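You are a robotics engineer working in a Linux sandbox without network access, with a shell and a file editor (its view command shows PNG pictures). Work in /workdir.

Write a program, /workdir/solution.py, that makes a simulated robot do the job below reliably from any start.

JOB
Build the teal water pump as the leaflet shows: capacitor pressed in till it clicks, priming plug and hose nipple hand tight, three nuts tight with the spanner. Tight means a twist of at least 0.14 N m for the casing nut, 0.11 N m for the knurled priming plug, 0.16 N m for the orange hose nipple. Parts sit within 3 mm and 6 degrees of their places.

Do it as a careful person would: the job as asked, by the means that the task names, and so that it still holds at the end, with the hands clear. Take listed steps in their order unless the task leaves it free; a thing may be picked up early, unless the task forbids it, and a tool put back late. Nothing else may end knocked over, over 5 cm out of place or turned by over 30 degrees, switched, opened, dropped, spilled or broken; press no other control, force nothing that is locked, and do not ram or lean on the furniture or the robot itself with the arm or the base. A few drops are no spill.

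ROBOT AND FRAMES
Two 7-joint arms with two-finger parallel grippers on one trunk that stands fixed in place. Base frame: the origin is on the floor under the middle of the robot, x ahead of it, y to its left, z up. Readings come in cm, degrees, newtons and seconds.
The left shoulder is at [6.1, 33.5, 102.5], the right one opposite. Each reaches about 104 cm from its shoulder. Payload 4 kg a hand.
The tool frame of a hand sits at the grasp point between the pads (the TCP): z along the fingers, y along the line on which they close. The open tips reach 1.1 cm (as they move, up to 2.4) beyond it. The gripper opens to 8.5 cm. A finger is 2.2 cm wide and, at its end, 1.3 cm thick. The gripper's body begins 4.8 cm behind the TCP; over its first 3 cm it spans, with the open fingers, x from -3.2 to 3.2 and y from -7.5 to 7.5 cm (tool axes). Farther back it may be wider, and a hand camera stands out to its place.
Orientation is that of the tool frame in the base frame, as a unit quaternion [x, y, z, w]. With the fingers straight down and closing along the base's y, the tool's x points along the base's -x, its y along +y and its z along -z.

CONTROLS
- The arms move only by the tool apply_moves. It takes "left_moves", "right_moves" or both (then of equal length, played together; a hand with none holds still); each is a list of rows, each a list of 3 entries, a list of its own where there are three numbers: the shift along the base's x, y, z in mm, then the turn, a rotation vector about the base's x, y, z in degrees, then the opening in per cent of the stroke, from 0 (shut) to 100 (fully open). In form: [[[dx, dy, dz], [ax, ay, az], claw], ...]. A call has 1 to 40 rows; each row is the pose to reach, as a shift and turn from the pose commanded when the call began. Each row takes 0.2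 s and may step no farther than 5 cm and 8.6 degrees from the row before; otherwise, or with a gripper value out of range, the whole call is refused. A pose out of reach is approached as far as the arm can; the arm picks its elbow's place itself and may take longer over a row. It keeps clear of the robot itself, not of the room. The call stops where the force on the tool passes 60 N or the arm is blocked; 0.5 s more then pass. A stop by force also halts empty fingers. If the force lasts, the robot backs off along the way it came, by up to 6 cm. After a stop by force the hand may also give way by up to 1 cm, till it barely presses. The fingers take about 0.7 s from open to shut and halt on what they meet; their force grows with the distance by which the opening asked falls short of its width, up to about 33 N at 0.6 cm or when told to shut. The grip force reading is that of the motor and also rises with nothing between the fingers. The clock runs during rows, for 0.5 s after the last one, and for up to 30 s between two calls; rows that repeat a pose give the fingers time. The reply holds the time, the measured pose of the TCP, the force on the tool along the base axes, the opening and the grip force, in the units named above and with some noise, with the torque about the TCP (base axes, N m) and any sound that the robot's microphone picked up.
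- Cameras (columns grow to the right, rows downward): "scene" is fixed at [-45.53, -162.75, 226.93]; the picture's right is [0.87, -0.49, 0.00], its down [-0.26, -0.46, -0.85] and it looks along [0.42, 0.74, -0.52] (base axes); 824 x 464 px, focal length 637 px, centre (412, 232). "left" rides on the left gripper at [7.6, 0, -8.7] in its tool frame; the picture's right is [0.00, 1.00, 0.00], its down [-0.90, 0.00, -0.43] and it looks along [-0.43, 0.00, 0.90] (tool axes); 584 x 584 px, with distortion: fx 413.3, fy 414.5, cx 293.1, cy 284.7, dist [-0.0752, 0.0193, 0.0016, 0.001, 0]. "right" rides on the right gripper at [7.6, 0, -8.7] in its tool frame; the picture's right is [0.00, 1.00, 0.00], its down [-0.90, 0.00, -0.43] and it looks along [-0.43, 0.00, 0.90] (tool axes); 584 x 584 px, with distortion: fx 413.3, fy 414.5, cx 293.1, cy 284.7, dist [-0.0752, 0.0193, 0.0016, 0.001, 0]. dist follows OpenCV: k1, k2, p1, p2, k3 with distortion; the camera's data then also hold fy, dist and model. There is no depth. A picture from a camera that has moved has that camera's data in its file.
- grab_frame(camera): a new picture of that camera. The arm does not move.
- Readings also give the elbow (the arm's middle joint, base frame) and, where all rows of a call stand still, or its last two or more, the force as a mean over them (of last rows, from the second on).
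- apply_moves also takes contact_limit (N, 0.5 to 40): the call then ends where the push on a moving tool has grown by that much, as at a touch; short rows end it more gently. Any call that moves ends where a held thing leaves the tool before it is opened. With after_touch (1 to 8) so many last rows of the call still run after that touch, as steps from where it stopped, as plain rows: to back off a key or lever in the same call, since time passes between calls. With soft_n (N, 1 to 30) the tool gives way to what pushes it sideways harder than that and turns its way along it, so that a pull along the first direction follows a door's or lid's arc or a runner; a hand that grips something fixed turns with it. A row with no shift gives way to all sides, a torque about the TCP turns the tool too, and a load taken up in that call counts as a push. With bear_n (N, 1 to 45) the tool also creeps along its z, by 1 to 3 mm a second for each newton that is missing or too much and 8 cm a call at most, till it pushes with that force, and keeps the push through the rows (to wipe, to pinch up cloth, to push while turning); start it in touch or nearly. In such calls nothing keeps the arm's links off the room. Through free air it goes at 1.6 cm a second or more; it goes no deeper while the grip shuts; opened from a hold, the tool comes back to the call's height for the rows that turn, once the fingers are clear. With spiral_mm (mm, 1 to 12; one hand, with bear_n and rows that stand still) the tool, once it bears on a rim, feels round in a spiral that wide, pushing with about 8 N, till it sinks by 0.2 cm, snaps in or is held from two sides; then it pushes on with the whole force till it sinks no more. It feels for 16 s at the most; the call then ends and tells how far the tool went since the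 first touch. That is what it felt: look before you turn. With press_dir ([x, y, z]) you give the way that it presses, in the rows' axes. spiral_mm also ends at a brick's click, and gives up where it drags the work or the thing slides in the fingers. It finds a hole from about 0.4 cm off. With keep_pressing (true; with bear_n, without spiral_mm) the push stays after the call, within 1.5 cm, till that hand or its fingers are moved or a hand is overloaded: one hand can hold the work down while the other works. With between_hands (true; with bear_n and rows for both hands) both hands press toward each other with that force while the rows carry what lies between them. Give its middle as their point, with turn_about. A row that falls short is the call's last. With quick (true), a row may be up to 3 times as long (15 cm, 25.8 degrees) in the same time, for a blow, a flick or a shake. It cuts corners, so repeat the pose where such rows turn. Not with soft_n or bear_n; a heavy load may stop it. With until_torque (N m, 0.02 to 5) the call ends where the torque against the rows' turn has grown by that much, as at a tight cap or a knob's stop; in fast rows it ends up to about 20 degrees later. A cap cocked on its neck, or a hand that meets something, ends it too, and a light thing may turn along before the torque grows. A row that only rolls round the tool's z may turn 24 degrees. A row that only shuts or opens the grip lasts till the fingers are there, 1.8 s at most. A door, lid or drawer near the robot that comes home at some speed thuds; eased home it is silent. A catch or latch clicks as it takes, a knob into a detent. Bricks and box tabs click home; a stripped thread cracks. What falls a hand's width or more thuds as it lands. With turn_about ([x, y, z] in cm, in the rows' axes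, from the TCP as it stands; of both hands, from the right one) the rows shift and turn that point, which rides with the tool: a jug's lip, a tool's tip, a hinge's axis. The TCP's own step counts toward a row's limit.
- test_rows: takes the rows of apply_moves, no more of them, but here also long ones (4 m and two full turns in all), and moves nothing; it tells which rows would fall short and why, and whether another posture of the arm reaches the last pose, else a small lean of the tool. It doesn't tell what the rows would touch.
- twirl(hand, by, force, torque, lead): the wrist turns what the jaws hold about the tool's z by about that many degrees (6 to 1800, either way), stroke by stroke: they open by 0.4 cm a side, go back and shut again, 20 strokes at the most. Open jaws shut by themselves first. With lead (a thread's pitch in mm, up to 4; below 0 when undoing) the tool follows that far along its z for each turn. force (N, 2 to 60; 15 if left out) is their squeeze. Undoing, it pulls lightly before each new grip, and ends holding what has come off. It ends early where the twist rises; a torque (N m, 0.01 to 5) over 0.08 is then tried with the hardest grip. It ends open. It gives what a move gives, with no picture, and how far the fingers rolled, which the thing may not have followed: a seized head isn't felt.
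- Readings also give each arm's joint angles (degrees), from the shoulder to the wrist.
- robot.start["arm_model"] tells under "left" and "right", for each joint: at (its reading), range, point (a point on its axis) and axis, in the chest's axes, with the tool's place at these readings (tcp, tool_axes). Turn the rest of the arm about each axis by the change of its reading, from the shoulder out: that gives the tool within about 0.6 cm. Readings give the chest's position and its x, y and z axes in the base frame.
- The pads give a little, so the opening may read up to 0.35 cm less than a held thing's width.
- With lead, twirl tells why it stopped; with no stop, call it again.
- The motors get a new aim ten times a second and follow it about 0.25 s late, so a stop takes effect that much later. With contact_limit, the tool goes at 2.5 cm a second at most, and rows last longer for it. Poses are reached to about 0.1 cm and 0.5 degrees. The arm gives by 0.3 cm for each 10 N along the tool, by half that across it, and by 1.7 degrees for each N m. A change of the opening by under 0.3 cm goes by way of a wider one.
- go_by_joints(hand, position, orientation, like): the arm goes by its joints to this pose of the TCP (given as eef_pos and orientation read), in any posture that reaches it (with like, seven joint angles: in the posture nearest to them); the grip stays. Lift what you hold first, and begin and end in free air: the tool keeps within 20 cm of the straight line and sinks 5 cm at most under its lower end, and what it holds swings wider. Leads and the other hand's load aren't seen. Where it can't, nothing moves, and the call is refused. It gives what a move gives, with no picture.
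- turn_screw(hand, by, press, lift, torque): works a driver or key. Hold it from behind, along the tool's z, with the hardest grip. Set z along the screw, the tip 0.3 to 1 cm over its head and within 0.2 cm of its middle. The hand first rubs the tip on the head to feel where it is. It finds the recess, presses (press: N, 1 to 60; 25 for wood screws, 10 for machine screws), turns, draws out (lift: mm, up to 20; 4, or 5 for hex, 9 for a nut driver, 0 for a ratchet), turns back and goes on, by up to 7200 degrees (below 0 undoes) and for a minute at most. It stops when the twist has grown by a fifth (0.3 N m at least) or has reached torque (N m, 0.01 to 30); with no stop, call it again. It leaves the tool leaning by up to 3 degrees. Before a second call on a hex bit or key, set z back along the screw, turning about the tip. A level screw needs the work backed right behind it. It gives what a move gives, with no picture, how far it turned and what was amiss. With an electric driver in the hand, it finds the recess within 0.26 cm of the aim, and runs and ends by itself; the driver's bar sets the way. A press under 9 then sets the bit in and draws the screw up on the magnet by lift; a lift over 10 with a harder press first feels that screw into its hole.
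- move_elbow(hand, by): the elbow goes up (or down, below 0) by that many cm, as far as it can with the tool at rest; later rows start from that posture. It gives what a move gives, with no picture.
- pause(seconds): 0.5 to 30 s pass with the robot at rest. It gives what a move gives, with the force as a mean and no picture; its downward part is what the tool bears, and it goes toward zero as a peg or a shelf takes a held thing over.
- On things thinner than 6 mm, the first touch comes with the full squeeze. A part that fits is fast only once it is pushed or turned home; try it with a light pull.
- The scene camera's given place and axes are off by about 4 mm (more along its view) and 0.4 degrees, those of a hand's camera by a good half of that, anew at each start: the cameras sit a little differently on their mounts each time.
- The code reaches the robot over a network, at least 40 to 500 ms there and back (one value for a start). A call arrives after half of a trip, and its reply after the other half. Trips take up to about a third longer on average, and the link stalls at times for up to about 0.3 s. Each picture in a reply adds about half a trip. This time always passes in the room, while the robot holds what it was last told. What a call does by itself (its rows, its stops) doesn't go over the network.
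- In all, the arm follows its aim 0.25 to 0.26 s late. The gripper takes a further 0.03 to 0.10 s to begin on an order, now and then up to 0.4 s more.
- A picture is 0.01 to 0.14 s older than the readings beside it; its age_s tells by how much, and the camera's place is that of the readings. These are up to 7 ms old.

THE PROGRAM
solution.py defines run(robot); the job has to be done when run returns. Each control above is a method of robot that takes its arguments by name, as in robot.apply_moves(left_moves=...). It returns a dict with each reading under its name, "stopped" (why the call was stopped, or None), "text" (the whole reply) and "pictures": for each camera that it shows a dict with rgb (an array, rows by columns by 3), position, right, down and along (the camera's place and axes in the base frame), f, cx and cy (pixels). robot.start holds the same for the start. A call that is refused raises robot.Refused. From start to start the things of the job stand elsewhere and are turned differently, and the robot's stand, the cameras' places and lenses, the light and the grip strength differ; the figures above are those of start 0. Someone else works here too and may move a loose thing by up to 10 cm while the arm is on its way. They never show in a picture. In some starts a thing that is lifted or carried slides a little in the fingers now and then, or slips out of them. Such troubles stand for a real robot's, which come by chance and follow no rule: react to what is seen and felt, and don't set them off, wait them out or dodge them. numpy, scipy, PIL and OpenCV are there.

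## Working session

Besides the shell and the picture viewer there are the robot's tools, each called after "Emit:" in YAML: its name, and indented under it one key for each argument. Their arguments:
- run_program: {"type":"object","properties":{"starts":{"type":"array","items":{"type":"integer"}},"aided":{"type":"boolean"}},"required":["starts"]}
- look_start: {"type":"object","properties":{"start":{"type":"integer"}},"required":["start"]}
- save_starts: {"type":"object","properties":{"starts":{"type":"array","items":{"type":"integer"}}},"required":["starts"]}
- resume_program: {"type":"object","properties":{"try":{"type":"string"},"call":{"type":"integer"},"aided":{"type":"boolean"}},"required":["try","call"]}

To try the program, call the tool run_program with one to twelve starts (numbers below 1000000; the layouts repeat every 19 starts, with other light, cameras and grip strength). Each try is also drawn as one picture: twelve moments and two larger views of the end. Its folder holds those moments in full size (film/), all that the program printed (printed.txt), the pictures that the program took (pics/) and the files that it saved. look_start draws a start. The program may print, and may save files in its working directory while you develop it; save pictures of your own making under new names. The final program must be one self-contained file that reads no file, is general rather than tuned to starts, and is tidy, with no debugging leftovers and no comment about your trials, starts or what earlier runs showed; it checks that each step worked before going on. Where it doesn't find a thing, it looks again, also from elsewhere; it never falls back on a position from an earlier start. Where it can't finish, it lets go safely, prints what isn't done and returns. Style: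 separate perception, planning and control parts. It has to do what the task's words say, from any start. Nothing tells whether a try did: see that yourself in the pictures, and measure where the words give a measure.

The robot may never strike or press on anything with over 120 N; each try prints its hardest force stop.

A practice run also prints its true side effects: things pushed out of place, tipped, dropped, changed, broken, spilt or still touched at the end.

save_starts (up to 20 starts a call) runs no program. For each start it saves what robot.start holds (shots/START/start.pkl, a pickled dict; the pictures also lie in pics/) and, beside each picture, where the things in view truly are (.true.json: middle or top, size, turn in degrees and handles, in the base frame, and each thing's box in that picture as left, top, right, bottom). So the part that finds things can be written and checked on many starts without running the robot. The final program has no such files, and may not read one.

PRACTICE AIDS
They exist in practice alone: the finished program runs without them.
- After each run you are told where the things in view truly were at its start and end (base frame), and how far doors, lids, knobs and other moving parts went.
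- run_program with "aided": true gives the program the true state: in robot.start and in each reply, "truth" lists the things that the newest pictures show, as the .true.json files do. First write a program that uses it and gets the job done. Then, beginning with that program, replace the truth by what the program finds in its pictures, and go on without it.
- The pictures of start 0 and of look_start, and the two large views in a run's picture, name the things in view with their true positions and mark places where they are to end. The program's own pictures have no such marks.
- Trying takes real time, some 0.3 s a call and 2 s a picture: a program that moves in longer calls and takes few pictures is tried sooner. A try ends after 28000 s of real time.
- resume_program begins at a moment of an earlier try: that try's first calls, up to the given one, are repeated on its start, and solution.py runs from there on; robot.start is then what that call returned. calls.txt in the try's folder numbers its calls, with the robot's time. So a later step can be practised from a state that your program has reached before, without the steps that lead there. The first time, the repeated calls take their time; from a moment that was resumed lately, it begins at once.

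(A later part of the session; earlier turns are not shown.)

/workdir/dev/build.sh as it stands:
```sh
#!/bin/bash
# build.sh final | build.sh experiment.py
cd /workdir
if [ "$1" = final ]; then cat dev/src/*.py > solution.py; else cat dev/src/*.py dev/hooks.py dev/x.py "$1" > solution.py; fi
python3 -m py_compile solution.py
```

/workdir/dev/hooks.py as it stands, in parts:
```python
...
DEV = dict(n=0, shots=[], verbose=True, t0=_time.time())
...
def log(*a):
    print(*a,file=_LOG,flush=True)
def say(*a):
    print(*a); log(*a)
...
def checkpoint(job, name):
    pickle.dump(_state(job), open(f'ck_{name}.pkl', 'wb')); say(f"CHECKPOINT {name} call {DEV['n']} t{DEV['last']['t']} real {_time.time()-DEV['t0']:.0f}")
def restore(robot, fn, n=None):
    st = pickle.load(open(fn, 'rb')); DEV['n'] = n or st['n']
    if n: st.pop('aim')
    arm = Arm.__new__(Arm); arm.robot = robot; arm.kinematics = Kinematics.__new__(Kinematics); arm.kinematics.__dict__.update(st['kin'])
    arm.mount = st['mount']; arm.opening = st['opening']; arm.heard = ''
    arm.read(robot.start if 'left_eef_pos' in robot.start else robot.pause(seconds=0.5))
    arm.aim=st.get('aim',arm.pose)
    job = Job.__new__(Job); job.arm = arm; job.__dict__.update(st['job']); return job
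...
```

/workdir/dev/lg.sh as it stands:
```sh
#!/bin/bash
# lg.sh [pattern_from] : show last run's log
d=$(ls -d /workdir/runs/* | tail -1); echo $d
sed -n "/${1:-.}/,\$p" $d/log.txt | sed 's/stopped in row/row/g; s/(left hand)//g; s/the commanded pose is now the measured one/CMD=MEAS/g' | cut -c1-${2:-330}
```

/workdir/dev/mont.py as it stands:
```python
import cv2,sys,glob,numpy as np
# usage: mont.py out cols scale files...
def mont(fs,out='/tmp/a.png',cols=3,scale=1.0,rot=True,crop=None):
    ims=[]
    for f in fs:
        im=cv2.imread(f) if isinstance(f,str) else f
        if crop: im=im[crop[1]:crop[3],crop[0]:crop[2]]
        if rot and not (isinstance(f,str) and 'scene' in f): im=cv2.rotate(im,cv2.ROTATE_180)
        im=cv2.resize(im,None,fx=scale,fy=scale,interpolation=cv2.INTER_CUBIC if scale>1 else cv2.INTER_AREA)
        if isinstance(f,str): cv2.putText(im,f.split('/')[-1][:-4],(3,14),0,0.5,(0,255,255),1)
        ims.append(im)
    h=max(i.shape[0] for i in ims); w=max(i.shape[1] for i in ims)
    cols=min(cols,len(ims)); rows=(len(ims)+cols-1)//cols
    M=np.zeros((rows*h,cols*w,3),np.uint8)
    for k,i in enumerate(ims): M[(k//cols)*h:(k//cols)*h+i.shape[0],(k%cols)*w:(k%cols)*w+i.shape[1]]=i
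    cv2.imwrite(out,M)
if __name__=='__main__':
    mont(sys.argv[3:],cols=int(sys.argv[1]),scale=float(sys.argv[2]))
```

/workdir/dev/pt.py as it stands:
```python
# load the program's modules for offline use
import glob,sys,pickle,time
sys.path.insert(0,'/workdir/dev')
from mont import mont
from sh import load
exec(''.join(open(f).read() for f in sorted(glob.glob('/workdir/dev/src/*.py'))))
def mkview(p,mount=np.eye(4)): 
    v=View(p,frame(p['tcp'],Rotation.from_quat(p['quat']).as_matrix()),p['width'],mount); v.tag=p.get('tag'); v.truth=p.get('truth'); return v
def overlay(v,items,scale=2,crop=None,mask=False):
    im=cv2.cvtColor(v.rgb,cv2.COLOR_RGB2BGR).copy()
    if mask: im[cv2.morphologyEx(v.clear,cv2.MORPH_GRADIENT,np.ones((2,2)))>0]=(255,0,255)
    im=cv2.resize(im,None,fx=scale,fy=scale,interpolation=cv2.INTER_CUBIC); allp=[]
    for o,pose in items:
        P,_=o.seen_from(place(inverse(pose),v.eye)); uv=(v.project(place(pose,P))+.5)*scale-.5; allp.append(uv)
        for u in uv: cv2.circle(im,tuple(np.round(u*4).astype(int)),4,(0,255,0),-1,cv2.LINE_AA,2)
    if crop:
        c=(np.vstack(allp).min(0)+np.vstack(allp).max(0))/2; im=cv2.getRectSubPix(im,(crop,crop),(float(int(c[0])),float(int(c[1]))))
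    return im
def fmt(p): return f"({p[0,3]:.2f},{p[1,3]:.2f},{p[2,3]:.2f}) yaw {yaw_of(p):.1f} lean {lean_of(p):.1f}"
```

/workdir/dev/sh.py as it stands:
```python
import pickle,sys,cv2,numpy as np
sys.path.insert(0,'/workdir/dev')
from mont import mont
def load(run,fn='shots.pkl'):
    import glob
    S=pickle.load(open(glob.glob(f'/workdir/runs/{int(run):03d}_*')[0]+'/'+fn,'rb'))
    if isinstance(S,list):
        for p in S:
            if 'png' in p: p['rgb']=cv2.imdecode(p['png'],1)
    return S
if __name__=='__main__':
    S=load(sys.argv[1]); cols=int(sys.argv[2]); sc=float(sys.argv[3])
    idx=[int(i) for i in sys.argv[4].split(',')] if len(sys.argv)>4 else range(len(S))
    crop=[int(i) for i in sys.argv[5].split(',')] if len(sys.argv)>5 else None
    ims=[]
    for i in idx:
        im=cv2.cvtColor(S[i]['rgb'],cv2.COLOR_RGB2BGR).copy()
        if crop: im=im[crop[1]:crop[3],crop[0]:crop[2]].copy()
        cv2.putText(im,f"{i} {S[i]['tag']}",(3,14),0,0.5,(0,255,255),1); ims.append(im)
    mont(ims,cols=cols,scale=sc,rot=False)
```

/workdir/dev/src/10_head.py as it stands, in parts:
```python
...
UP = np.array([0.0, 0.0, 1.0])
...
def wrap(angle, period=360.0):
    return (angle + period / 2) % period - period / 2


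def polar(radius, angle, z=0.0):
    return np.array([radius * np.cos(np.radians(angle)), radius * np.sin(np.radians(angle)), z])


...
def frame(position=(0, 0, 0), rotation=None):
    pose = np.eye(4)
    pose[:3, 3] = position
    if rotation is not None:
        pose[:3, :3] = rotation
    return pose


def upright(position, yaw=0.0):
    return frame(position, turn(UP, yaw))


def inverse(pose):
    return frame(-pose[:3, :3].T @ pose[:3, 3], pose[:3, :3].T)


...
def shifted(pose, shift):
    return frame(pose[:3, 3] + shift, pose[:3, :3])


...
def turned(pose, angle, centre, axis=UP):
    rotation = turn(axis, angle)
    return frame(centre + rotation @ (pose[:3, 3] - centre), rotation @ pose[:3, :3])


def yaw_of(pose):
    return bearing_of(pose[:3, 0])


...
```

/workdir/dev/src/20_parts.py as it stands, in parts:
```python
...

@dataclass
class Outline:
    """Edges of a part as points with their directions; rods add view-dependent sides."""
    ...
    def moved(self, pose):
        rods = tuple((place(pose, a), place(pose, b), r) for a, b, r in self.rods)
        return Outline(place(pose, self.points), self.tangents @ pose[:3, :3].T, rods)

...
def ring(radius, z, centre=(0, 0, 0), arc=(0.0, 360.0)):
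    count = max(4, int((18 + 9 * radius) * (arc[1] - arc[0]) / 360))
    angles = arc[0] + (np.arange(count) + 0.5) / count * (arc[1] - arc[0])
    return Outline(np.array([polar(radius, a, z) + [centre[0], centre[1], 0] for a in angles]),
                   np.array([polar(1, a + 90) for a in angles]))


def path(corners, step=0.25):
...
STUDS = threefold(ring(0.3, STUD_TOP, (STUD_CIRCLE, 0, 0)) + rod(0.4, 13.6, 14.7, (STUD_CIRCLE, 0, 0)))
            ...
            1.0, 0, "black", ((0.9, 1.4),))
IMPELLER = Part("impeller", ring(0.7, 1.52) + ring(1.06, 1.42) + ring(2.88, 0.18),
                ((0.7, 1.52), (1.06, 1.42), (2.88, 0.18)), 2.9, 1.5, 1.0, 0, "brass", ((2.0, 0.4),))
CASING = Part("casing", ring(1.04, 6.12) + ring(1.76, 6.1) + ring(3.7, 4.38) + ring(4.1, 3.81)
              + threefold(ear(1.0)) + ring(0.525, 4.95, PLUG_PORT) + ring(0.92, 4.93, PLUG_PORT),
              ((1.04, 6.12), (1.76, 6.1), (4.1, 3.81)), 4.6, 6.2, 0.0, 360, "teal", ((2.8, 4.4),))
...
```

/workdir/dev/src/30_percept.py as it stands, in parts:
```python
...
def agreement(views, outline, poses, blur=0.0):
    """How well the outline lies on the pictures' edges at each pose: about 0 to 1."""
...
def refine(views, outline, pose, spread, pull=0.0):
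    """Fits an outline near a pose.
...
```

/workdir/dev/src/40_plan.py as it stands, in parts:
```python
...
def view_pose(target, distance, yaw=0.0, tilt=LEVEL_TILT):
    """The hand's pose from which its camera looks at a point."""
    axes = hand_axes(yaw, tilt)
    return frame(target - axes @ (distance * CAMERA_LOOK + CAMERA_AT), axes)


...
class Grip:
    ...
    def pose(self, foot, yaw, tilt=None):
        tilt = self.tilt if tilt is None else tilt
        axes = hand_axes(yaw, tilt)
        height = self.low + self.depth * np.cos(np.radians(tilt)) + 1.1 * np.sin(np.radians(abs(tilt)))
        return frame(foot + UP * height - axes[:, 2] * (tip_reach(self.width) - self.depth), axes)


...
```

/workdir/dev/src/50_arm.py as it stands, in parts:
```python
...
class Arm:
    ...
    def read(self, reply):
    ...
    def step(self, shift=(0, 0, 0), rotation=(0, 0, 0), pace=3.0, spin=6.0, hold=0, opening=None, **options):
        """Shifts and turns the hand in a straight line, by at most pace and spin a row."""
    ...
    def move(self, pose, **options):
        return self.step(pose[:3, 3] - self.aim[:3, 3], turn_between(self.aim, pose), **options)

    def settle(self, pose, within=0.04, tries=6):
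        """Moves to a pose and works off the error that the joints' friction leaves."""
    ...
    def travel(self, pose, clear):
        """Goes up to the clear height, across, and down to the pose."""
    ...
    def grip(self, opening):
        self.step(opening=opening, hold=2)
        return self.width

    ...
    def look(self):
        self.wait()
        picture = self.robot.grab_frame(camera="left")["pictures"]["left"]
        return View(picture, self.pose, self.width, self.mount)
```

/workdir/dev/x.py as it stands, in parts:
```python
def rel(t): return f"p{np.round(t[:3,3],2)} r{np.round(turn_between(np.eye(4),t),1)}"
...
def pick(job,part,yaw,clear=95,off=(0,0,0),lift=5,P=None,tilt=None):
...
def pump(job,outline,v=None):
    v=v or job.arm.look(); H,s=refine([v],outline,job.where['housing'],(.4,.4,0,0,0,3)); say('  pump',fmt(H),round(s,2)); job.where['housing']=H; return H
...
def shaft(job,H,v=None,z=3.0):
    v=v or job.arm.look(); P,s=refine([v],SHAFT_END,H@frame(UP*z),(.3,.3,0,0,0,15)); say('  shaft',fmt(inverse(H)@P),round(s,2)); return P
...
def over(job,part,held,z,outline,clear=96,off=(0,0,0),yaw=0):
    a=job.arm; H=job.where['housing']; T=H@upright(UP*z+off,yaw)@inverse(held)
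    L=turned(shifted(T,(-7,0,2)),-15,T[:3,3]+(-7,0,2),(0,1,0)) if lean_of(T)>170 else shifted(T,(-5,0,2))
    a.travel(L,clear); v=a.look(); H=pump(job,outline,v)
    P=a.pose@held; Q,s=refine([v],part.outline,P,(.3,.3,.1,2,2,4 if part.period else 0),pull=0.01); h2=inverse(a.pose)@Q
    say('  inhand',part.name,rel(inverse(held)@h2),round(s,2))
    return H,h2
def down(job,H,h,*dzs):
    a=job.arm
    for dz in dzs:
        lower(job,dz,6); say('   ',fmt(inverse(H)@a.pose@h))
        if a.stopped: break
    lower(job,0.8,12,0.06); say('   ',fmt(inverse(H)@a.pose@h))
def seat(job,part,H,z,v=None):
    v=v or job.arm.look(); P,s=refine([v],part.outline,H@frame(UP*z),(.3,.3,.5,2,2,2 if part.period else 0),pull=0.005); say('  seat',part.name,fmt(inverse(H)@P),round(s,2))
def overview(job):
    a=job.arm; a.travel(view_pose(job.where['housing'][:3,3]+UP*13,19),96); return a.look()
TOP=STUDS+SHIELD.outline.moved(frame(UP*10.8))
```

View /tmp/a.png

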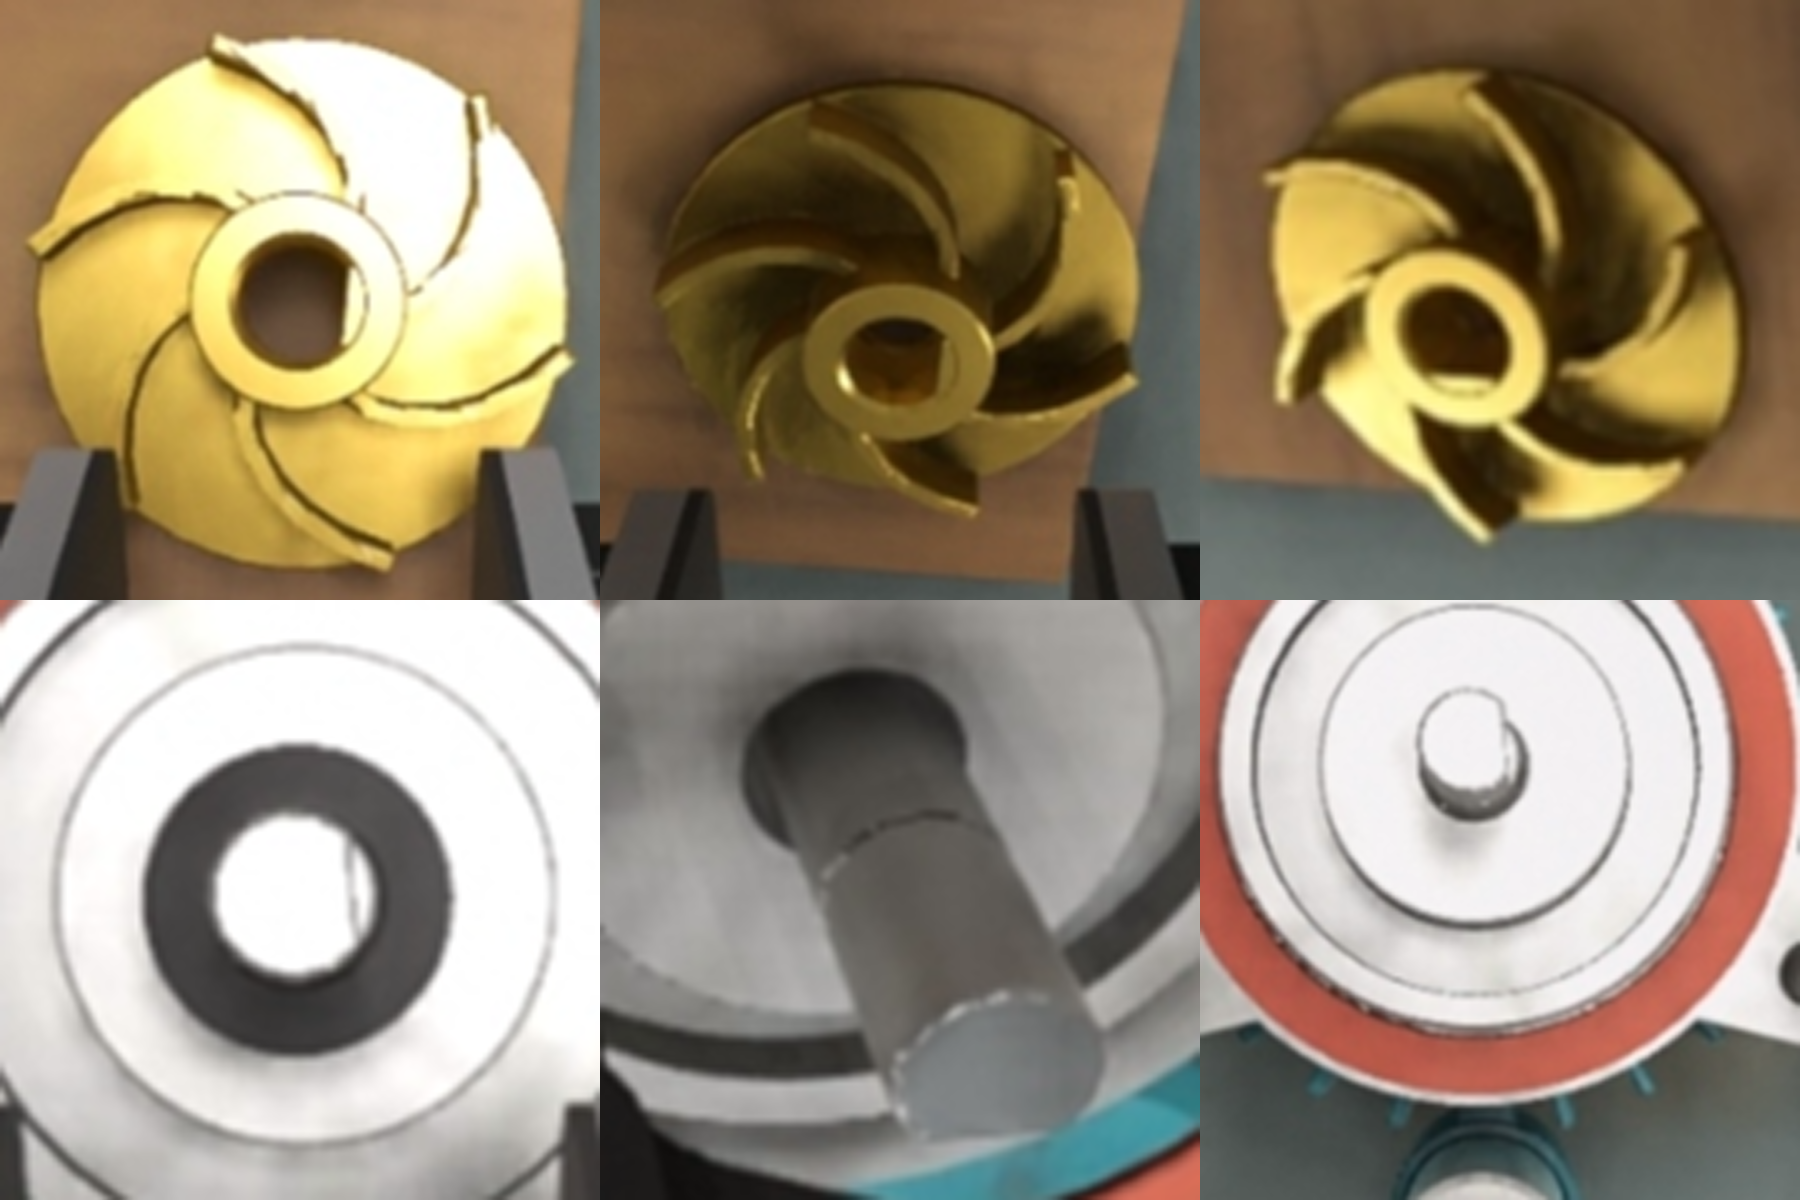

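```bash
cd /workdir; cat > /tmp/t.py <<'E'
exec(open('dev/pt.py').read())
S=load(12); ck=pickle.load(open('runs/012_start0/ck_seal.pkl','rb')); M=ck['mount']
V=[mkview(p,M) for p in S]
P=ck['job']['where']['impeller']; vs=[V[13],V[14],V[3]]
P,s=refine(vs,IMPELLER.outline,P,(.2,.2,.2,0,0,0)); print(fmt(P),s)
P=upright(P[:3,3],-6)
def vanes(a0,k,z0,z1,t):
    o=Outline()
    for n in range(6):
        for s in (-1,1):
            rs=np.linspace(1.3,2.75,6)
            o+=path([polar(r,60*n+a0+k*np.log(r/2)+s*np.degrees(t/r),z0+(z1-z0)*(r-1.3)/1.45) for r in rs],1)
    return o
from scipy.optimize import differential_evolution as de
r=de(lambda x:-agreement(vs,vanes(*x),P)[0],[(0,10),(40,60),(.8,1.4),(.5,1.3),(.05,.2)],maxiter=15,popsize=6,polish=False,seed=0); print(r.x,r.fun)
o=vanes(*r.x)
for z in (1.2,1.3,1.4,1.5):
    print(z,[round(agreement(vs,path([(-.35,-f,z),(.35,-f,z)],.05),P)[0],2) for f in (.44,.47,.5,.53)])
mont([overlay(v,[(o+IMPELLER.outline,P)],4,700) for v in vs[:2]],cols=2,scale=1,rot=False)
H=ck['job']['where']['housing']
for run,idx in ((12,(2,3,6,9,11,12)),(10,(1,3,5,7))):
  S=load(run)
  for i in idx:
    v=mkview(S[i],M); Q,s=refine([v],ring(.57,13.4,arc=(-45,225)),H@frame(UP*3),(.15,.15,0,0,0,0))
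    o=path([(-.35,-.44,13.4),(.35,-.44,13.4)],.03)
    A=np.arange(-30,31,1.); sc=agreement([v],o,[turned(Q,a,Q[:3,3]) for a in A])
    print(run,i,fmt(inverse(H)@Q),round(s,2),A[sc.argmax()],sc.max().round(2),sc[::5].round(2))
E
python3 /tmp/t.py
```

```text
(56.14,30.03,75.05) yaw 0.0 lean 0.0 0.5810354739670454
[5.70588037e+00 5.76699178e+01 1.01754792e+00 9.17294924e-01
 5.01574190e-02] -0.4872885217561701
1.2 [np.float64(0.22), np.float64(0.52), np.float64(0.68), np.float64(0.62)]
1.3 [np.float64(0.35), np.float64(0.72), np.float64(0.84), np.float64(0.62)]
1.4 [np.float64(0.5), np.float64(0.81), np.float64(0.8), np.float64(0.45)]
1.5 [np.float64(0.51), np.float64(0.74), np.float64(0.63), np.float64(0.27)]
12 2 (-0.03,0.08,3.00) yaw -0.0 lean 0.0 0.42 -10.0 0.46 [0.11 0.19 0.3  0.41 0.46 0.41 0.34 0.3  0.31 0.31 0.36 0.43 0.4 ]
12 3 (0.11,0.12,3.00) yaw -0.0 lean 0.0 0.53 16.0 0.25 [0.   0.   0.   0.   0.   0.04 0.1  0.08 0.16 0.24 0.23 0.21 0.2 ]
12 6 (0.08,-0.00,3.00) yaw -0.0 lean 0.0 0.65 30.0 0.41 [0.08 0.12 0.15 0.18 0.19 0.14 0.05 0.01 0.09 0.2  0.3  0.38 0.41]
12 9 (0.03,0.00,3.00) yaw -0.0 lean 0.0 0.73 24.0 0.37 [ 0.04  0.09  0.13  0.1   0.01 -0.05  0.05  0.16  0.17  0.21  0.31  0.37
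  0.31]
12 11 (-0.00,-0.03,3.00) yaw -0.0 lean 0.0 0.81 26.0 0.31 [0.24 0.27 0.27 0.22 0.16 0.1  0.07 0.04 0.1  0.19 0.27 0.31 0.29]
12 12 (0.00,-0.00,3.00) yaw -0.0 lean 0.0 0.77 25.0 0.29 [0.2  0.25 0.27 0.27 0.27 0.23 0.16 0.1  0.13 0.22 0.28 0.29 0.27]
10 1 (0.03,-0.01,3.00) yaw -0.0 lean 0.0 0.0 -30.0 0.0 [0. 0. 0. 0. 0. 0. 0. 0. 0. 0. 0. 0. 0.]
10 3 (0.07,0.03,3.00) yaw -0.0 lean 0.0 0.62 -13.0 0.25 [0.11 0.16 0.21 0.24 0.24 0.19 0.1  0.03 0.05 0.12 0.16 0.21 0.24]
10 5 (0.03,-0.01,3.00) yaw -0.0 lean 0.0 0.0 -30.0 0.0 [0. 0. 0. 0. 0. 0. 0. 0. 0. 0. 0. 0. 0.]
10 7 (0.06,-0.01,3.00) yaw -0.0 lean 0.0 0.72 30.0 0.38 [0.13 0.18 0.2  0.2  0.2  0.15 0.12 0.16 0.18 0.23 0.28 0.33 0.38]
```

View /tmp/a.png

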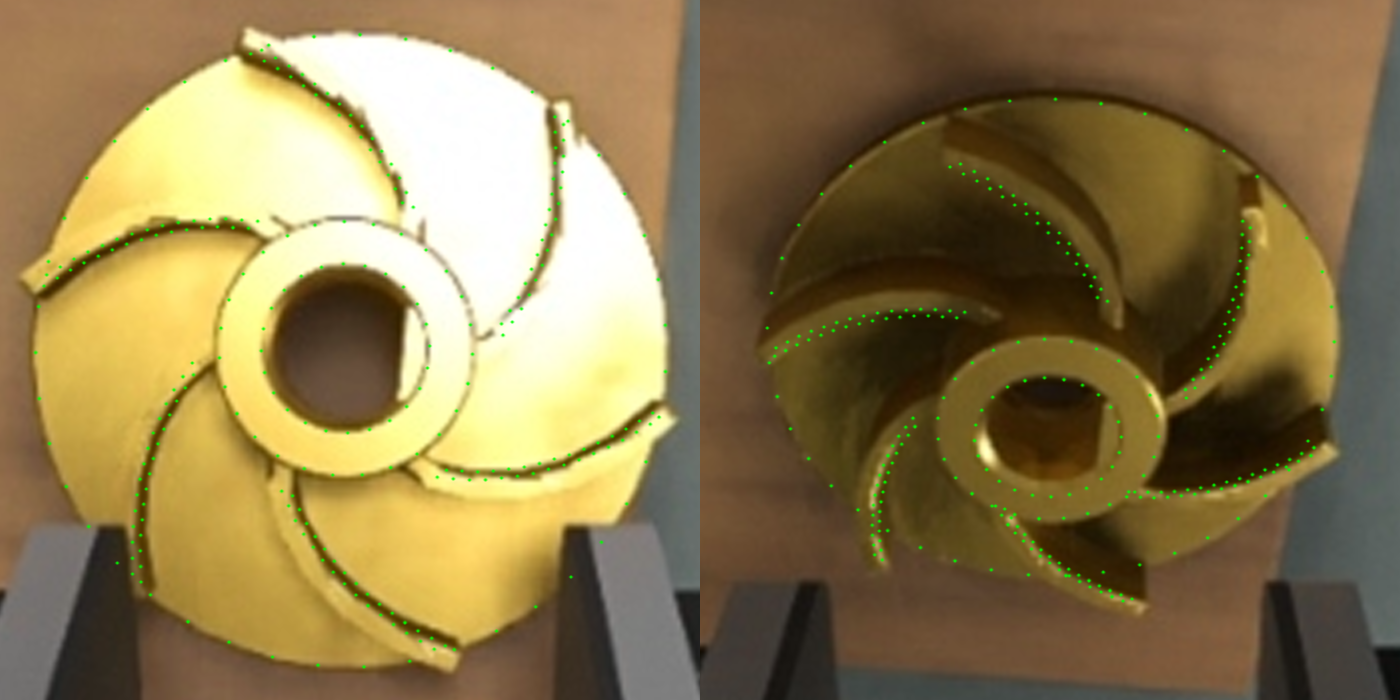

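```bash
cd /workdir; python3 - <<'E'
import re
s=open('dev/src/20_parts.py').read()
s=s.replace('''@dataclass
class Part:''','''def vanes():
    """The hollow sides of the impeller's six vanes."""
    curve = path([polar(r, 6.3 + 57 * np.log(r / 2), 0.98) for r in np.linspace(1.3, 2.75, 4)])
    return sum((curve.moved(upright((0, 0, 0), a)) for a in range(0, 360, 60)), Outline())


@dataclass
class Part:''')
s=s.replace('''ring(0.7, 1.52) + ring(1.06, 1.42) + ring(2.88, 0.18),
                ((0.7, 1.52), (1.06, 1.42), (2.88, 0.18)), 2.9, 1.5, 1.0, 0, "brass", ((2.0, 0.4),))''','''ring(0.7, 1.5) + ring(1.06, 1.45) + ring(2.88, 0.18) + vanes(),
                ((0.7, 1.5), (1.06, 1.45), (2.88, 0.18)), 2.9, 1.5, 1.0, 60, "brass", ((2.0, 0.4),))''')
open('dev/src/20_parts.py','w').write(s)
E
cat > dev/e.py <<'E'
def body(robot):
    job=restore(robot,'/workdir/runs/012_start0/ck_seal.pkl'); a=job.arm; B=74.03
    DEV['truth']=['rotor','impeller','casing']
    H=job.where['housing']
    for dy in (3.2,-3.2):
        a.move(view_pose(H[:3,3]+(0,dy,16.4),14)); v=a.look(); shaft(job,H,v)
    P=job.where['impeller']; P=upright(P[:3,3],-6)
    def yw(P): return wrap(yaw_of(P),60)-6.5
    held,h2=pick(job,IMPELLER,yw,clear=96,lift=4)
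    P=a.pose@h2; h2=inverse(a.pose)@turned(P,wrap(yaw_of(P),60)-yaw_of(P),P[:3,3])
    H,h2=over(job,IMPELLER,h2,17.2,TOP,yaw=3)
    T=lambda z,y=3: H@upright(UP*z,y)@inverse(h2)
    a.move(T(17.2));a.settle(T(16.6)); a.look()
    checkpoint(job,'imp_over')
    down(job,H,h2,2.5)
    a.grip(6.5); a.step(UP*5);  v=overview(job); H=pump(job,TOP,v); seat(job,IMPELLER,H,14.8,v)
    checkpoint(job,'impeller')
    held,h2=pick(job,CASING,yaw_of,clear=97,lift=4)
    checkpoint(job,'casing_up')
    H=job.where['housing']; T=lambda z: H@frame(UP*z)@inverse(h2)
    a.travel(shifted(T(17.5),(-9,0,0)),98); v=a.look(); H=pump(job,TOP,v)
    P=a.pose@h2; Q,s=refine([v],CASING.outline,P,(.3,.3,.1,2,2,3),pull=0.01); say(rel(inverse(P)@Q),s); h2=inverse(a.pose)@Q
    a.move(T(17.2));a.settle(T(15.3)); a.look()
    down(job,H,h2,3.5)
    a.grip(4.5); a.step(UP*4); a.move(view_pose(H[:3,3]+UP*16,20)); v=a.look(); H=pump(job,STUDS,v); seat(job,CASING,H,12.6,v)
    checkpoint(job,'casing')
E
dev/build.sh dev/e.py
```

```text
(no output)
```

Emit:
resume_program:
  try: "012_start0"
  call: 243
  aided: true

```text
start 0: the program ran to its end; ended at 478 s after 73 calls; force stops 0; side effects: none; picture: runs/013_start0/film.png
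truly, at the start (base frame, cm): teal pump housing middle [74.6, 29.9, 81.4], turned -90.0 degrees; pump rotor middle [80.2, 56.5, 82.3], turned -95.0 degrees; pump bearing middle [57.4, 43.0, 75.5], turned -96.0 degrees; end shield middle [74.0, 43.7, 75.3], turned -87.0 degrees; red gasket middle [58.3, 52.1, 76.1], turned -96.0 degrees; shaft seal middle [56.8, 37.0, 75.7], turned -96.0 degrees; brass impeller middle [56.1, 30.0, 75.7], turned -96.0 degrees; teal pump casing middle [80.5, 14.8, 77.1], turned -101.0 degrees; pump capacitor middle [68.5, 6.2, 78.7], turned -90.0 degrees; casing nut middle [60.9, 19.8, 75.5], turned -82.0 degrees; casing nut middle [61.5, 15.3, 75.5], turned -82.0 degrees; casing nut middle [62.1, 10.8, 75.5], turned -82.0 degrees; knurled priming plug middle [68.5, 19.9, 76.1], turned -90.0 degrees; orange hose nipple middle [68.5, 13.5, 77.2], turned -90.0 degrees; pump parts board middle [57.3, 42.2, 75.0], turned -96.0 degrees; spanner middle [55.3, 9.4, 75.8], turned -92.0 degrees
truly, at the end (base frame, cm): teal pump housing middle [72.3, 30.3, 81.4], turned -90.0 degrees; pump rotor middle [73.7, 30.3, 83.7], turned -86.0 degrees; brass impeller middle [73.7, 30.4, 89.5], turned -87.0 degrees; teal pump casing middle [74.7, 29.6, 89.7], turned -90.0 degrees; pump capacitor middle [66.1, 30.4, 81.3], turned -90.0 degrees; casing nut middle [61.5, 15.3, 75.5], turned -82.0 degrees; casing nut middle [62.1, 10.8, 75.5], turned -82.0 degrees; knurled priming plug middle [68.5, 19.9, 76.1], turned -90.0 degrees; orange hose nipple middle [68.5, 13.5, 77.2], turned -90.0 degrees; fittings holder middle [68.5, 12.7, 74.9], turned -90.0 degrees; nut holder middle [61.5, 15.3, 74.7], turned -82.0 degrees; pump parts board middle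 [57.3, 42.2, 75.0], turned -96.0 degrees; leaflet middle [98.8, 32.6, 87.2], turned -89.0 degrees; spanner middle [55.3, 9.4, 75.8], turned -92.0 degrees; spanner rest middle [55.3, 9.4, 74.8], turned -92.0 degrees; rotor rest middle [80.0, 56.4, 75.3], turned -95.0 degrees
  shaft (0.00,0.02,3.00) y6.6 l0.0 0.76
  shaft (-0.01,0.04,3.00) y5.3 l0.0 0.78
  spot impeller (56.16,29.99,75.08) y-7.6 l0.0 0.43
  inhand impeller d [0.12 0.04 0.15] [0.4 0.8 1.2] 0.48 prior score [0.28] w 5.87
  pump (73.77,30.29,74.06) y-0.4 l0.0 0.64
  inhand impeller p[ 0.02 -0.05 -0.04] r[ 0.   0.1 -0.1] 0.53
CHECKPOINT imp_over call 276 t413.3 real 111
  lowered 1.64 of 2.50 F[-0.4 -0.4  0.5] stopped in row 19 (left hand): the force
    (0.05,0.06,14.94) y2.9 l0.2
  lowered 0.00 of 0.80 F[-2.7 -1.8  8.5] 
    (0.13,0.03,14.94) y2.9 l0.4
  pump (73.74,30.31,74.06) y-0.5 l0.0 0.53
  seat impeller (-0.02,0.07,14.59) y0.6 l0.3 0.54
CHECKPOINT impeller call 285 t430.2 real 129
  spot casing (79.63,15.72,74.06) y-10.6 l0.0 0.69
  inhand casing d [ 0.01  0.01 -0.  ] [-0.4 -0.2  0. ] 0.58 prior score [0.53] w 3.58
CHECKPOINT casing_up call 298 t445.9 real 141
  pump (73.75,30.28,74.06) y-0.4 l0.0 0.5
p[0.01 0.   0.02] r[0.  0.  0.2] 0.5688451021961154
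  lowered 2.78 of 3.50 F[-0.3 -0.3 -3.7] stopped in row 28 (left hand): the force
    (-0.08,0.06,12.58) y0.4 l0.4
  lowered 0.01 of 0.80 F[ 1.7 -0.1  4.5] 
    (-0.06,0.04,12.57) y0.4 l0.5
  pump (73.73,29.88,74.06) y3.6 l0.0 0.36
  seat casing (-0.04,0.37,12.57) y-3.4 l1.3 0.6
CHECKPOINT casing call 316 t478.2 real 188
real 188 calls 316
```

```bash
cd /workdir; dev/lg.sh . 240
```

```text
/workdir/runs/013_start0
#244 apply [2] [0.0,32.0,0.0] r0.0 c40  t378.4 -> [70.57,33.47,93.36] y-0.1 l25.3 F[0.4,0.4,-0.1] T[-0.01,0.01,0.01] w3.36 g0.0 q3,4=6,85 
#246 picture 0
   T rotor [73.7, 30.3, 83.7] y-86.0 t0; impeller [56.1, 30.0, 75.7] y-96.0 t0; casing [80.5, 14.8, 77.1] y-101.0 t0; nut [61.5, 15.3, 75.5] y-82.0 t0; nut [62.1, 10.8, 75.5] y-82.0 t0
  shaft (0.00,0.02,3.00) y6.6 l0.0 0.76
#247 apply [3] [0.0,-64.0,0.0] r0.0 c40  t380.9 -> [70.6,27.14,93.4] y-0.1 l25.3 F[0.5,0.4,0.1] T[-0.05,0.02,0.01] w3.36 g0.0 q3,4=12,84 
#249 picture 1
   T rotor [73.7, 30.3, 83.7] y-86.0 t0; impeller [56.1, 30.0, 75.7] y-96.0 t0; casing [80.5, 14.8, 77.1] y-101.0 t0; nut [62.1, 10.8, 75.5] y-82.0 t0
  shaft (-0.01,0.04,3.00) y5.3 l0.0 0.78
#250 apply [1] [-0.1,0.3,26.7] r0.3 c40  t382.8 -> [70.64,27.07,96.11] y-0.1 l25.3 F[0.0,0.6,0.7] T[0.02,0.03,0.01] w3.36 g0.0 q3,4=12,82 
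#251 go_by   t385.0 -> [56.09,30.0,96.02] y-6.7 l0.1 F[-0.4,-0.1,0.0] T[0.0,-0.02,0.0] w3.36 g0.1 q3,4=9,82 
#252 apply [5] [0.0,0.0,-134.8] r0.0 c40  t386.6 -> [56.03,29.94,82.47] y-6.5 l0.2 F[-0.6,-0.1,-0.3] T[-0.01,-0.03,-0.01] w3.36 g0.0 q3,4=8,93 
#253 apply [3] [0.0,0.0,0.0] r0.0 c85  t388.1 -> [56.02,29.94,82.57] y-6.5 l0.2 F[0.7,0.8,-0.7] T[0.03,0.01,0.01] w7.17 g0.0 q3,4=8,93 
#255 picture 2
   T impeller [56.1, 30.0, 75.7] y-96.0 t0; casing [80.5, 14.8, 77.1] y-101.0 t0; nut [60.9, 19.8, 75.5] y-82.0 t0; rest [80.0, 56.4, 75.3] y-95.0 t0
  spot impeller (56.16,29.99,75.08) y-7.6 l0.0 0.43
#256 apply [3] [0.2,0.2,-44.2] r7.6 c85  t390.6 -> [56.24,30.01,78.05] y-14.2 l0.3 F[0.3,0.3,-0.3] T[-0.02,0.01,-0.03] w7.17 g0.0 q3,4=5,94 
#257 apply [4] [0.0,0.0,-10.0] r0.0 c85  t392.0 -> [56.15,30.04,77.02] y-14.2 l0.3 F[0.2,0.1,0.2] T[0.0,0.01,0.0] w7.17 g0.1 q3,4=5,94 
#258 apply [4] [0.1,-0.3,0.5] r0.0 c85  t393.4 -> [56.17,30.05,77.11] y-14.2 l0.3 F[-1.1,-0.9,-0.7] T[-0.01,0.01,0.0] w7.17 g0.0 q3,4=5,94 
#259 apply [4] [-0.0,-0.4,-0.0] r0.0 c85  t394.7 -> [56.16,29.92,77.08] y-14.2 l0.3 F[0.3,-0.6,-0.1] T[0.0,-0.03,0.01] w7.17 g0.0 q3,4=5,94 
#260 apply [4] [0.0,0.4,0.1] r0.0 c85  t396.1 -> [56.17,29.92,77.08] y-14.2 l0.3 F[0.3,0.4,0.4] T[0.0,0.0,0.0] w7.17 g0.0 q3,4=5,94 
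#261 apply [4] [-0.0,0.4,0.1] r0.0 c85  t397.4 -> [56.17,30.02,77.1] y-14.2 l0.3 F[0.3,-0.4,0.0] T[-0.02,-0.01,0.02] w7.17 g0.0 q3,4=5,94 
#262 apply [3] [0.0,0.0,0.0] r0.0 c0  t398.8 -> [56.17,30.03,77.11] y-14.2 l0.3 F[-0.1,0.4,0.1] T[0.04,0.02,0.03] w5.87 g32.5 q3,4=5,94 
#263 apply [4] [0.0,0.0,40.0] r0.0 c0  t400.2 -> [56.19,30.06,81.26] y-14.2 l0.3 F[1.2,0.1,-1.5] T[0.0,-0.01,0.02] w5.87 g32.3 q3,4=5,93 
#265 picture 3
   T impeller [56.1, 30.1, 79.8] y-96.0 t0; casing [80.5, 14.8, 77.1] y-101.0 t0; nut [60.9, 19.8, 75.5] y-82.0 t0; rest [80.0, 56.4, 75.3] y-95.0 t0
  inhand impeller d [0.12 0.04 0.15] [0.4 0.8 1.2] 0.48 prior score [0.28] w 5.87
#266 apply [5] [0.2,0.4,148.2] r0.3 c0  t403.1 -> [55.99,30.08,95.94] y-14.2 l0.4 F[0.0,-0.5,-2.8] T[-0.01,0.04,0.02] w5.87 g32.8 q3,4=6,82 
#267 go_by   t404.6 -> [66.57,30.26,95.91] y-5.4 l15.3 F[0.4,0.7,-2.3] T[-0.05,-0.03,0.01] w5.87 g33.0 q3,4=10,79 
#268 apply [1] [0.0,0.0,-8.6] r0.0 c0  t405.3 -> [66.6,30.18,95.21] y-5.4 l15.4 F[-0.4,0.2,-1.0] T[0.0,0.01,0.0] w5.87 g32.9 q3,4=10,79 
#270 picture 4
   T rotor [73.7, 30.3, 83.7] y-86.0 t0; impeller [66.9, 30.2, 93.9] y-87.0 t16; casing [80.5, 14.8, 77.1] y-101.0 t0; nut [60.9, 19.8, 75.5] y-82.0 t0; nut [61.5, 15.3, 75.5] y-82.0 t0; nut [62.1, 10.8, 75.5] y-82.0 t0
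  pump (73.77,30.29,74.06) y-0.4 l0.0 0.64
  inhand impeller p[ 0.02 -0.05 -0.04] r[ 0.   0.1 -0.1] 0.53
#271 apply [3] [70.1,0.7,-19.6] r14.9 c0  t408.2 -> [73.54,30.28,93.12] y-5.3 l0.6 F[0.3,-0.9,-2.2] T[0.01,0.01,0.01] w5.87 g32.9 q3,4=9,33 
#272 apply [4] [0.0,0.0,-6.0] r0.0 c0  t409.5 -> [73.56,30.28,92.58] y-5.3 l0.7 F[-0.3,0.8,-0.6] T[-0.03,0.0,0.06] w5.87 g32.6 q3,4=9,34 
#273 apply [4] [0.2,0.3,0.0] r0.0 c0  t410.9 -> [73.56,30.27,92.58] y-5.3 l0.7 F[0.8,0.1,-2.2] T[-0.01,-0.01,-0.01] w5.87 g33.0 q3,4=9,34 
#274 apply [4] [0.2,0.4,0.0] r0.0 c0  t412.3 -> [73.61,30.37,92.56] y-5.3 l0.7 F[0.9,0.4,-2.1] T[0.01,-0.02,0.02] w5.87 g32.6 q3,4=9,34 
#276 picture 5
   T impeller [73.6, 30.4, 91.2] y-87.0 t1; casing [80.5, 14.8, 77.1] y-101.0 t0; nut [60.9, 19.8, 75.5] y-82.0 t0; nut [61.5, 15.3, 75.5] y-82.0 t0; nut [62.1, 10.8, 75.5] y-82.0 t0; rest [80.0, 56.4, 75.3] y-95.0 t0
CHECKPOINT imp_over call 276 t413.3 real 111
#277 apply [21] [-0.0,-0.0,-25.0] r0.0 c0 {'contact_limit': 6} t417.8 -> [73.65,30.39,90.92] y-5.3 l0.7 F[-0.4,-0.4,0.5] T[-0.02,0.03,-0.02] w5.87 g32.8 q3,4=9,36 row 19 : the force on the tool changed by as much as was asked; the commanded
  lowered 1.64 of 2.50 F[-0.4 -0.4  0.5] row 19 : the force
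    (0.05,0.06,14.94) y2.9 l0.2
#278 apply [14] [-0.0,-0.0,-8.0] r0.0 c0 {'contact_limit': 12} t421.1 -> [73.71,30.36,90.92] y-5.3 l1.2 F[-2.7,-1.8,8.5] T[-0.05,0.08,0.01] w5.87 g32.6 q3,4=9,37 
  lowered 0.00 of 0.80 F[-2.7 -1.8  8.5] 
    (0.13,0.03,14.94) y2.9 l0.4
#279 apply [3] [0.0,0.0,0.0] r0.0 c76  t422.9 -> [73.71,30.36,90.92] y-5.3 l1.2 F[1.0,0.1,0.1] T[0.03,-0.02,-0.02] w6.55 g0.1 q3,4=9,37 
#280 apply [2] [0.0,0.0,50.0] r0.0 c76  t423.9 -> [73.73,30.34,95.19] y-5.3 l0.6 F[-0.1,0.3,-0.2] T[0.0,0.0,0.03] w6.55 g0.2 q3,4=9,27 
#281 apply [1] [0.0,0.0,8.1] r0.0 c76  t424.8 -> [73.71,30.43,95.96] y-5.3 l0.5 F[-0.5,0.4,0.0] T[0.01,0.01,0.04] w6.55 g0.0 q3,4=9,26 
#282 go_by   t428.3 -> [70.61,30.25,96.0] y-0.2 l25.5 F[-0.6,-0.5,0.0] T[0.03,-0.01,-0.02] w6.55 g0.1 q3,4=10,83 
#283 apply [1] [0.0,0.0,-10.7] r0.0 c76  t429.1 -> [70.52,30.24,94.96] y-0.2 l25.5 F[-0.2,0.0,0.3] T[0.02,0.0,0.01] w6.55 g0.0 q3,4=10,84 
#285 picture 6
   T rotor [73.7, 30.3, 83.7] y-86.0 t0; impeller [73.7, 30.4, 89.5] y-87.0 t0; casing [80.5, 14.8, 77.1] y-101.0 t0; nut [62.1, 10.8, 75.5] y-82.0 t0
  pump (73.74,30.31,74.06) y-0.5 l0.0 0.53
  seat impeller (-0.02,0.07,14.59) y0.6 l0.3 0.54
CHECKPOINT impeller call 285 t430.2 real 129
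#286 apply [1] [-0.9,-0.5,20.7] r0.2 c76  t431.3 -> [70.45,30.27,96.88] y-0.1 l25.4 F[-0.3,0.4,0.3] T[-0.01,0.01,0.01] w6.55 g0.0 q3,4=10,82 
#287 go_by   t433.6 -> [78.96,15.77,96.98] y-10.7 l22.2 F[0.4,-0.2,0.0] T[0.02,0.04,-0.04] w6.55 g0.1 q3,4=8,48 
#288 apply [4] [0.0,0.0,-101.7] r0.0 c76  t435.0 -> [79.08,15.85,86.76] y-10.7 l22.3 F[-1.1,0.0,0.7] T[0.01,0.02,-0.04] w6.55 g0.0 q3,4=8,58 
#289 apply [3] [0.0,0.0,0.0] r0.0 c60  t436.7 -> [79.04,15.85,86.72] y-10.7 l22.2 F[0.2,-0.8,-0.8] T[-0.02,0.0,0.01] w5.15 g0.0 q3,4=8,58 
#291 picture 7
   T impeller [73.7, 30.4, 89.5] y-87.0 t0; casing [80.5, 14.8, 77.1] y-101.0 t0
  spot casing (79.63,15.72,74.06) y-10.6 l0.0 0.69
#292 apply [4] [0.3,0.0,-46.5] r0.1 c60  t439.4 -> [78.89,15.78,82.12] y-10.7 l22.2 F[-0.4,-0.2,1.5] T[0.0,0.0,0.03] w5.15 g0.0 q3,4=8,61 
#293 apply [4] [0.0,0.0,-10.0] r0.0 c60  t440.8 -> [78.95,15.77,81.21] y-10.7 l22.2 F[0.7,-0.8,0.0] T[0.0,-0.01,0.02] w5.15 g0.1 q3,4=8,61 
#294 apply [4] [0.2,0.4,-0.2] r0.0 c60  t442.1 -> [78.98,15.84,81.19] y-10.7 l22.2 F[0.2,-1.4,0.0] T[0.02,0.01,0.01] w5.15 g0.0 q3,4=8,61 
#295 apply [3] [0.0,0.0,0.0] r0.0 c0  t443.5 -> [78.99,15.87,81.2] y-10.7 l22.2 F[-0.3,-1.0,0.4] T[0.27,0.01,-0.04] w3.58 g32.8 q3,4=8,61 
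#296 apply [4] [0.0,0.0,40.0] r0.0 c0  t444.9 -> [79.02,15.82,85.14] y-10.7 l21.9 F[0.9,0.0,-7.3] T[0.07,0.05,0.01] w3.58 g33.0 q3,4=8,58 
#298 picture 8
   T impeller [73.7, 30.4, 89.5] y-87.0 t0; casing [80.5, 14.8, 81.0] y-101.0 t0
  inhand casing d [ 0.01  0.01 -0.  ] [-0.4 -0.2  0. ] 0.58 prior score [0.53] w 3.58
CHECKPOINT casing_up call 298 t445.9 real 141
#299 apply [5] [0.3,-0.7,128.4] r0.2 c0  t448.6 -> [79.01,15.75,98.27] y-10.7 l21.9 F[0.6,0.1,-7.2] T[0.09,0.06,-0.01] w3.58 g32.0 q3,4=8,45 
#300 go_by   t452.1 -> [64.15,30.24,98.63] y-0.5 l21.9 F[-0.6,0.3,-7.1] T[0.04,0.1,0.03] w3.58 g33.0 q3,4=10,90 
#302 picture 9
   T rotor [73.7, 30.3, 83.7] y-86.0 t0; impeller [73.7, 30.4, 89.5] y-87.0 t0; casing [65.8, 29.5, 94.5] y-90.0 t0; nut [60.9, 19.8, 75.5] y-82.0 t0; nut [61.5, 15.3, 75.5] y-82.0 t0; nut [62.1, 10.8, 75.5] y-82.0 t0
  pump (73.75,30.28,74.06) y-0.4 l0.0 0.5
p[0.01 0.   0.02] r[0.  0.  0.2] 0.5688451021961154
#303 apply [3] [89.9,-0.2,-3.2] r0.1 c0  t455.6 -> [73.18,30.17,98.37] y-0.5 l21.9 F[-0.3,0.1,-6.5] T[0.04,0.06,-0.01] w3.58 g32.5 q3,4=10,69 
#304 apply [5] [0.0,0.0,-19.0] r0.0 c0  t457.1 -> [73.17,30.16,96.46] y-0.5 l21.9 F[-0.3,-0.6,-6.7] T[0.07,0.07,-0.02] w3.58 g33.7 q3,4=10,71 
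#305 apply [4] [-0.4,0.7,0.1] r0.3 c0  t458.5 -> [73.13,30.24,96.52] y-1.0 l21.7 F[-0.3,-0.4,-7.8] T[0.05,0.05,0.0] w3.58 g32.9 q3,4=9,71 
#306 apply [4] [-0.2,0.2,-0.2] r0.3 c0  t459.9 -> [73.06,30.28,96.47] y-1.2 l22.3 F[0.2,0.9,-7.3] T[0.06,0.08,-0.02] w3.58 g33.0 q3,4=10,72 
#307 apply [4] [0.2,-0.0,0.1] r0.4 c0  t461.2 -> [73.09,30.29,96.51] y-0.5 l21.8 F[0.4,0.5,-7.1] T[0.08,0.06,-0.03] w3.58 g33.1 q3,4=10,71 
#309 picture 10
   T rotor [73.7, 30.3, 83.7] y-86.0 t0; impeller [73.7, 30.4, 89.5] y-87.0 t0; casing [74.7, 29.5, 92.4] y-90.0 t0; nut [62.1, 10.8, 75.5] y-82.0 t0; rest [80.0, 56.4, 75.3] y-95.0 t0
#310 apply [30] [-0.0,-0.0,-35.0] r0.0 c0 {'contact_limit': 6} t468.5 -> [73.03,30.38,93.76] y-0.4 l21.9 F[-0.3,-0.3,-3.7] T[0.0,-0.03,0.0] w3.58 g32.7 q3,4=9,74 row 28 : the force on the tool changed by as much as was asked; the commanded 
  lowered 2.78 of 3.50 F[-0.3 -0.3 -3.7] row 28 : the force
    (-0.08,0.06,12.58) y0.4 l0.4
#311 apply [14] [-0.0,-0.0,-8.0] r0.0 c0 {'contact_limit': 12} t471.9 -> [72.99,30.36,93.75] y-0.4 l22.4 F[1.7,-0.1,4.5] T[-0.07,0.02,-0.04] w3.58 g32.8 q3,4=9,75 
  lowered 0.01 of 0.80 F[ 1.7 -0.1  4.5] 
    (-0.06,0.04,12.57) y0.4 l0.5
#312 apply [3] [0.0,0.0,0.0] r0.0 c53  t475.2 -> [72.99,30.36,93.75] y-0.4 l22.3 F[0.5,-0.6,-0.4] T[-0.02,0.02,0.0] w4.48 g0.0 q3,4=9,75 
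#313 apply [2] [0.0,0.0,40.0] r0.0 c53  t476.2 -> [73.01,30.32,96.99] y-0.7 l22.0 F[-0.2,-0.9,0.5] T[-0.03,-0.02,0.02] w4.48 g0.1 q3,4=9,71 
#314 apply [2] [-23.9,-0.4,19.4] r3.5 c53  t477.2 -> [70.55,30.23,98.94] y-0.3 l25.7 F[-0.9,-0.4,0.0] T[0.01,0.01,0.02] w4.48 g0.0 q3,4=9,80 
#316 picture 11
   T rotor [73.7, 30.3, 83.7] y-86.0 t0; impeller [73.7, 30.4, 89.5] y-87.0 t0; casing [74.7, 29.6, 89.7] y-90.0 t0; nut [61.5, 15.3, 75.5] y-82.0 t0; nut [62.1, 10.8, 75.5] y-82.0 t0
  pump (73.73,29.88,74.06) y3.6 l0.0 0.36
  seat casing (-0.04,0.37,12.57) y-3.4 l1.3 0.6
CHECKPOINT casing call 316 t478.2 real 188
real 188 calls 316
```

```bash
cd /workdir
python3 dev/sh.py 13 2 1.4 0,6,10,11
```

```text
(no output)
```

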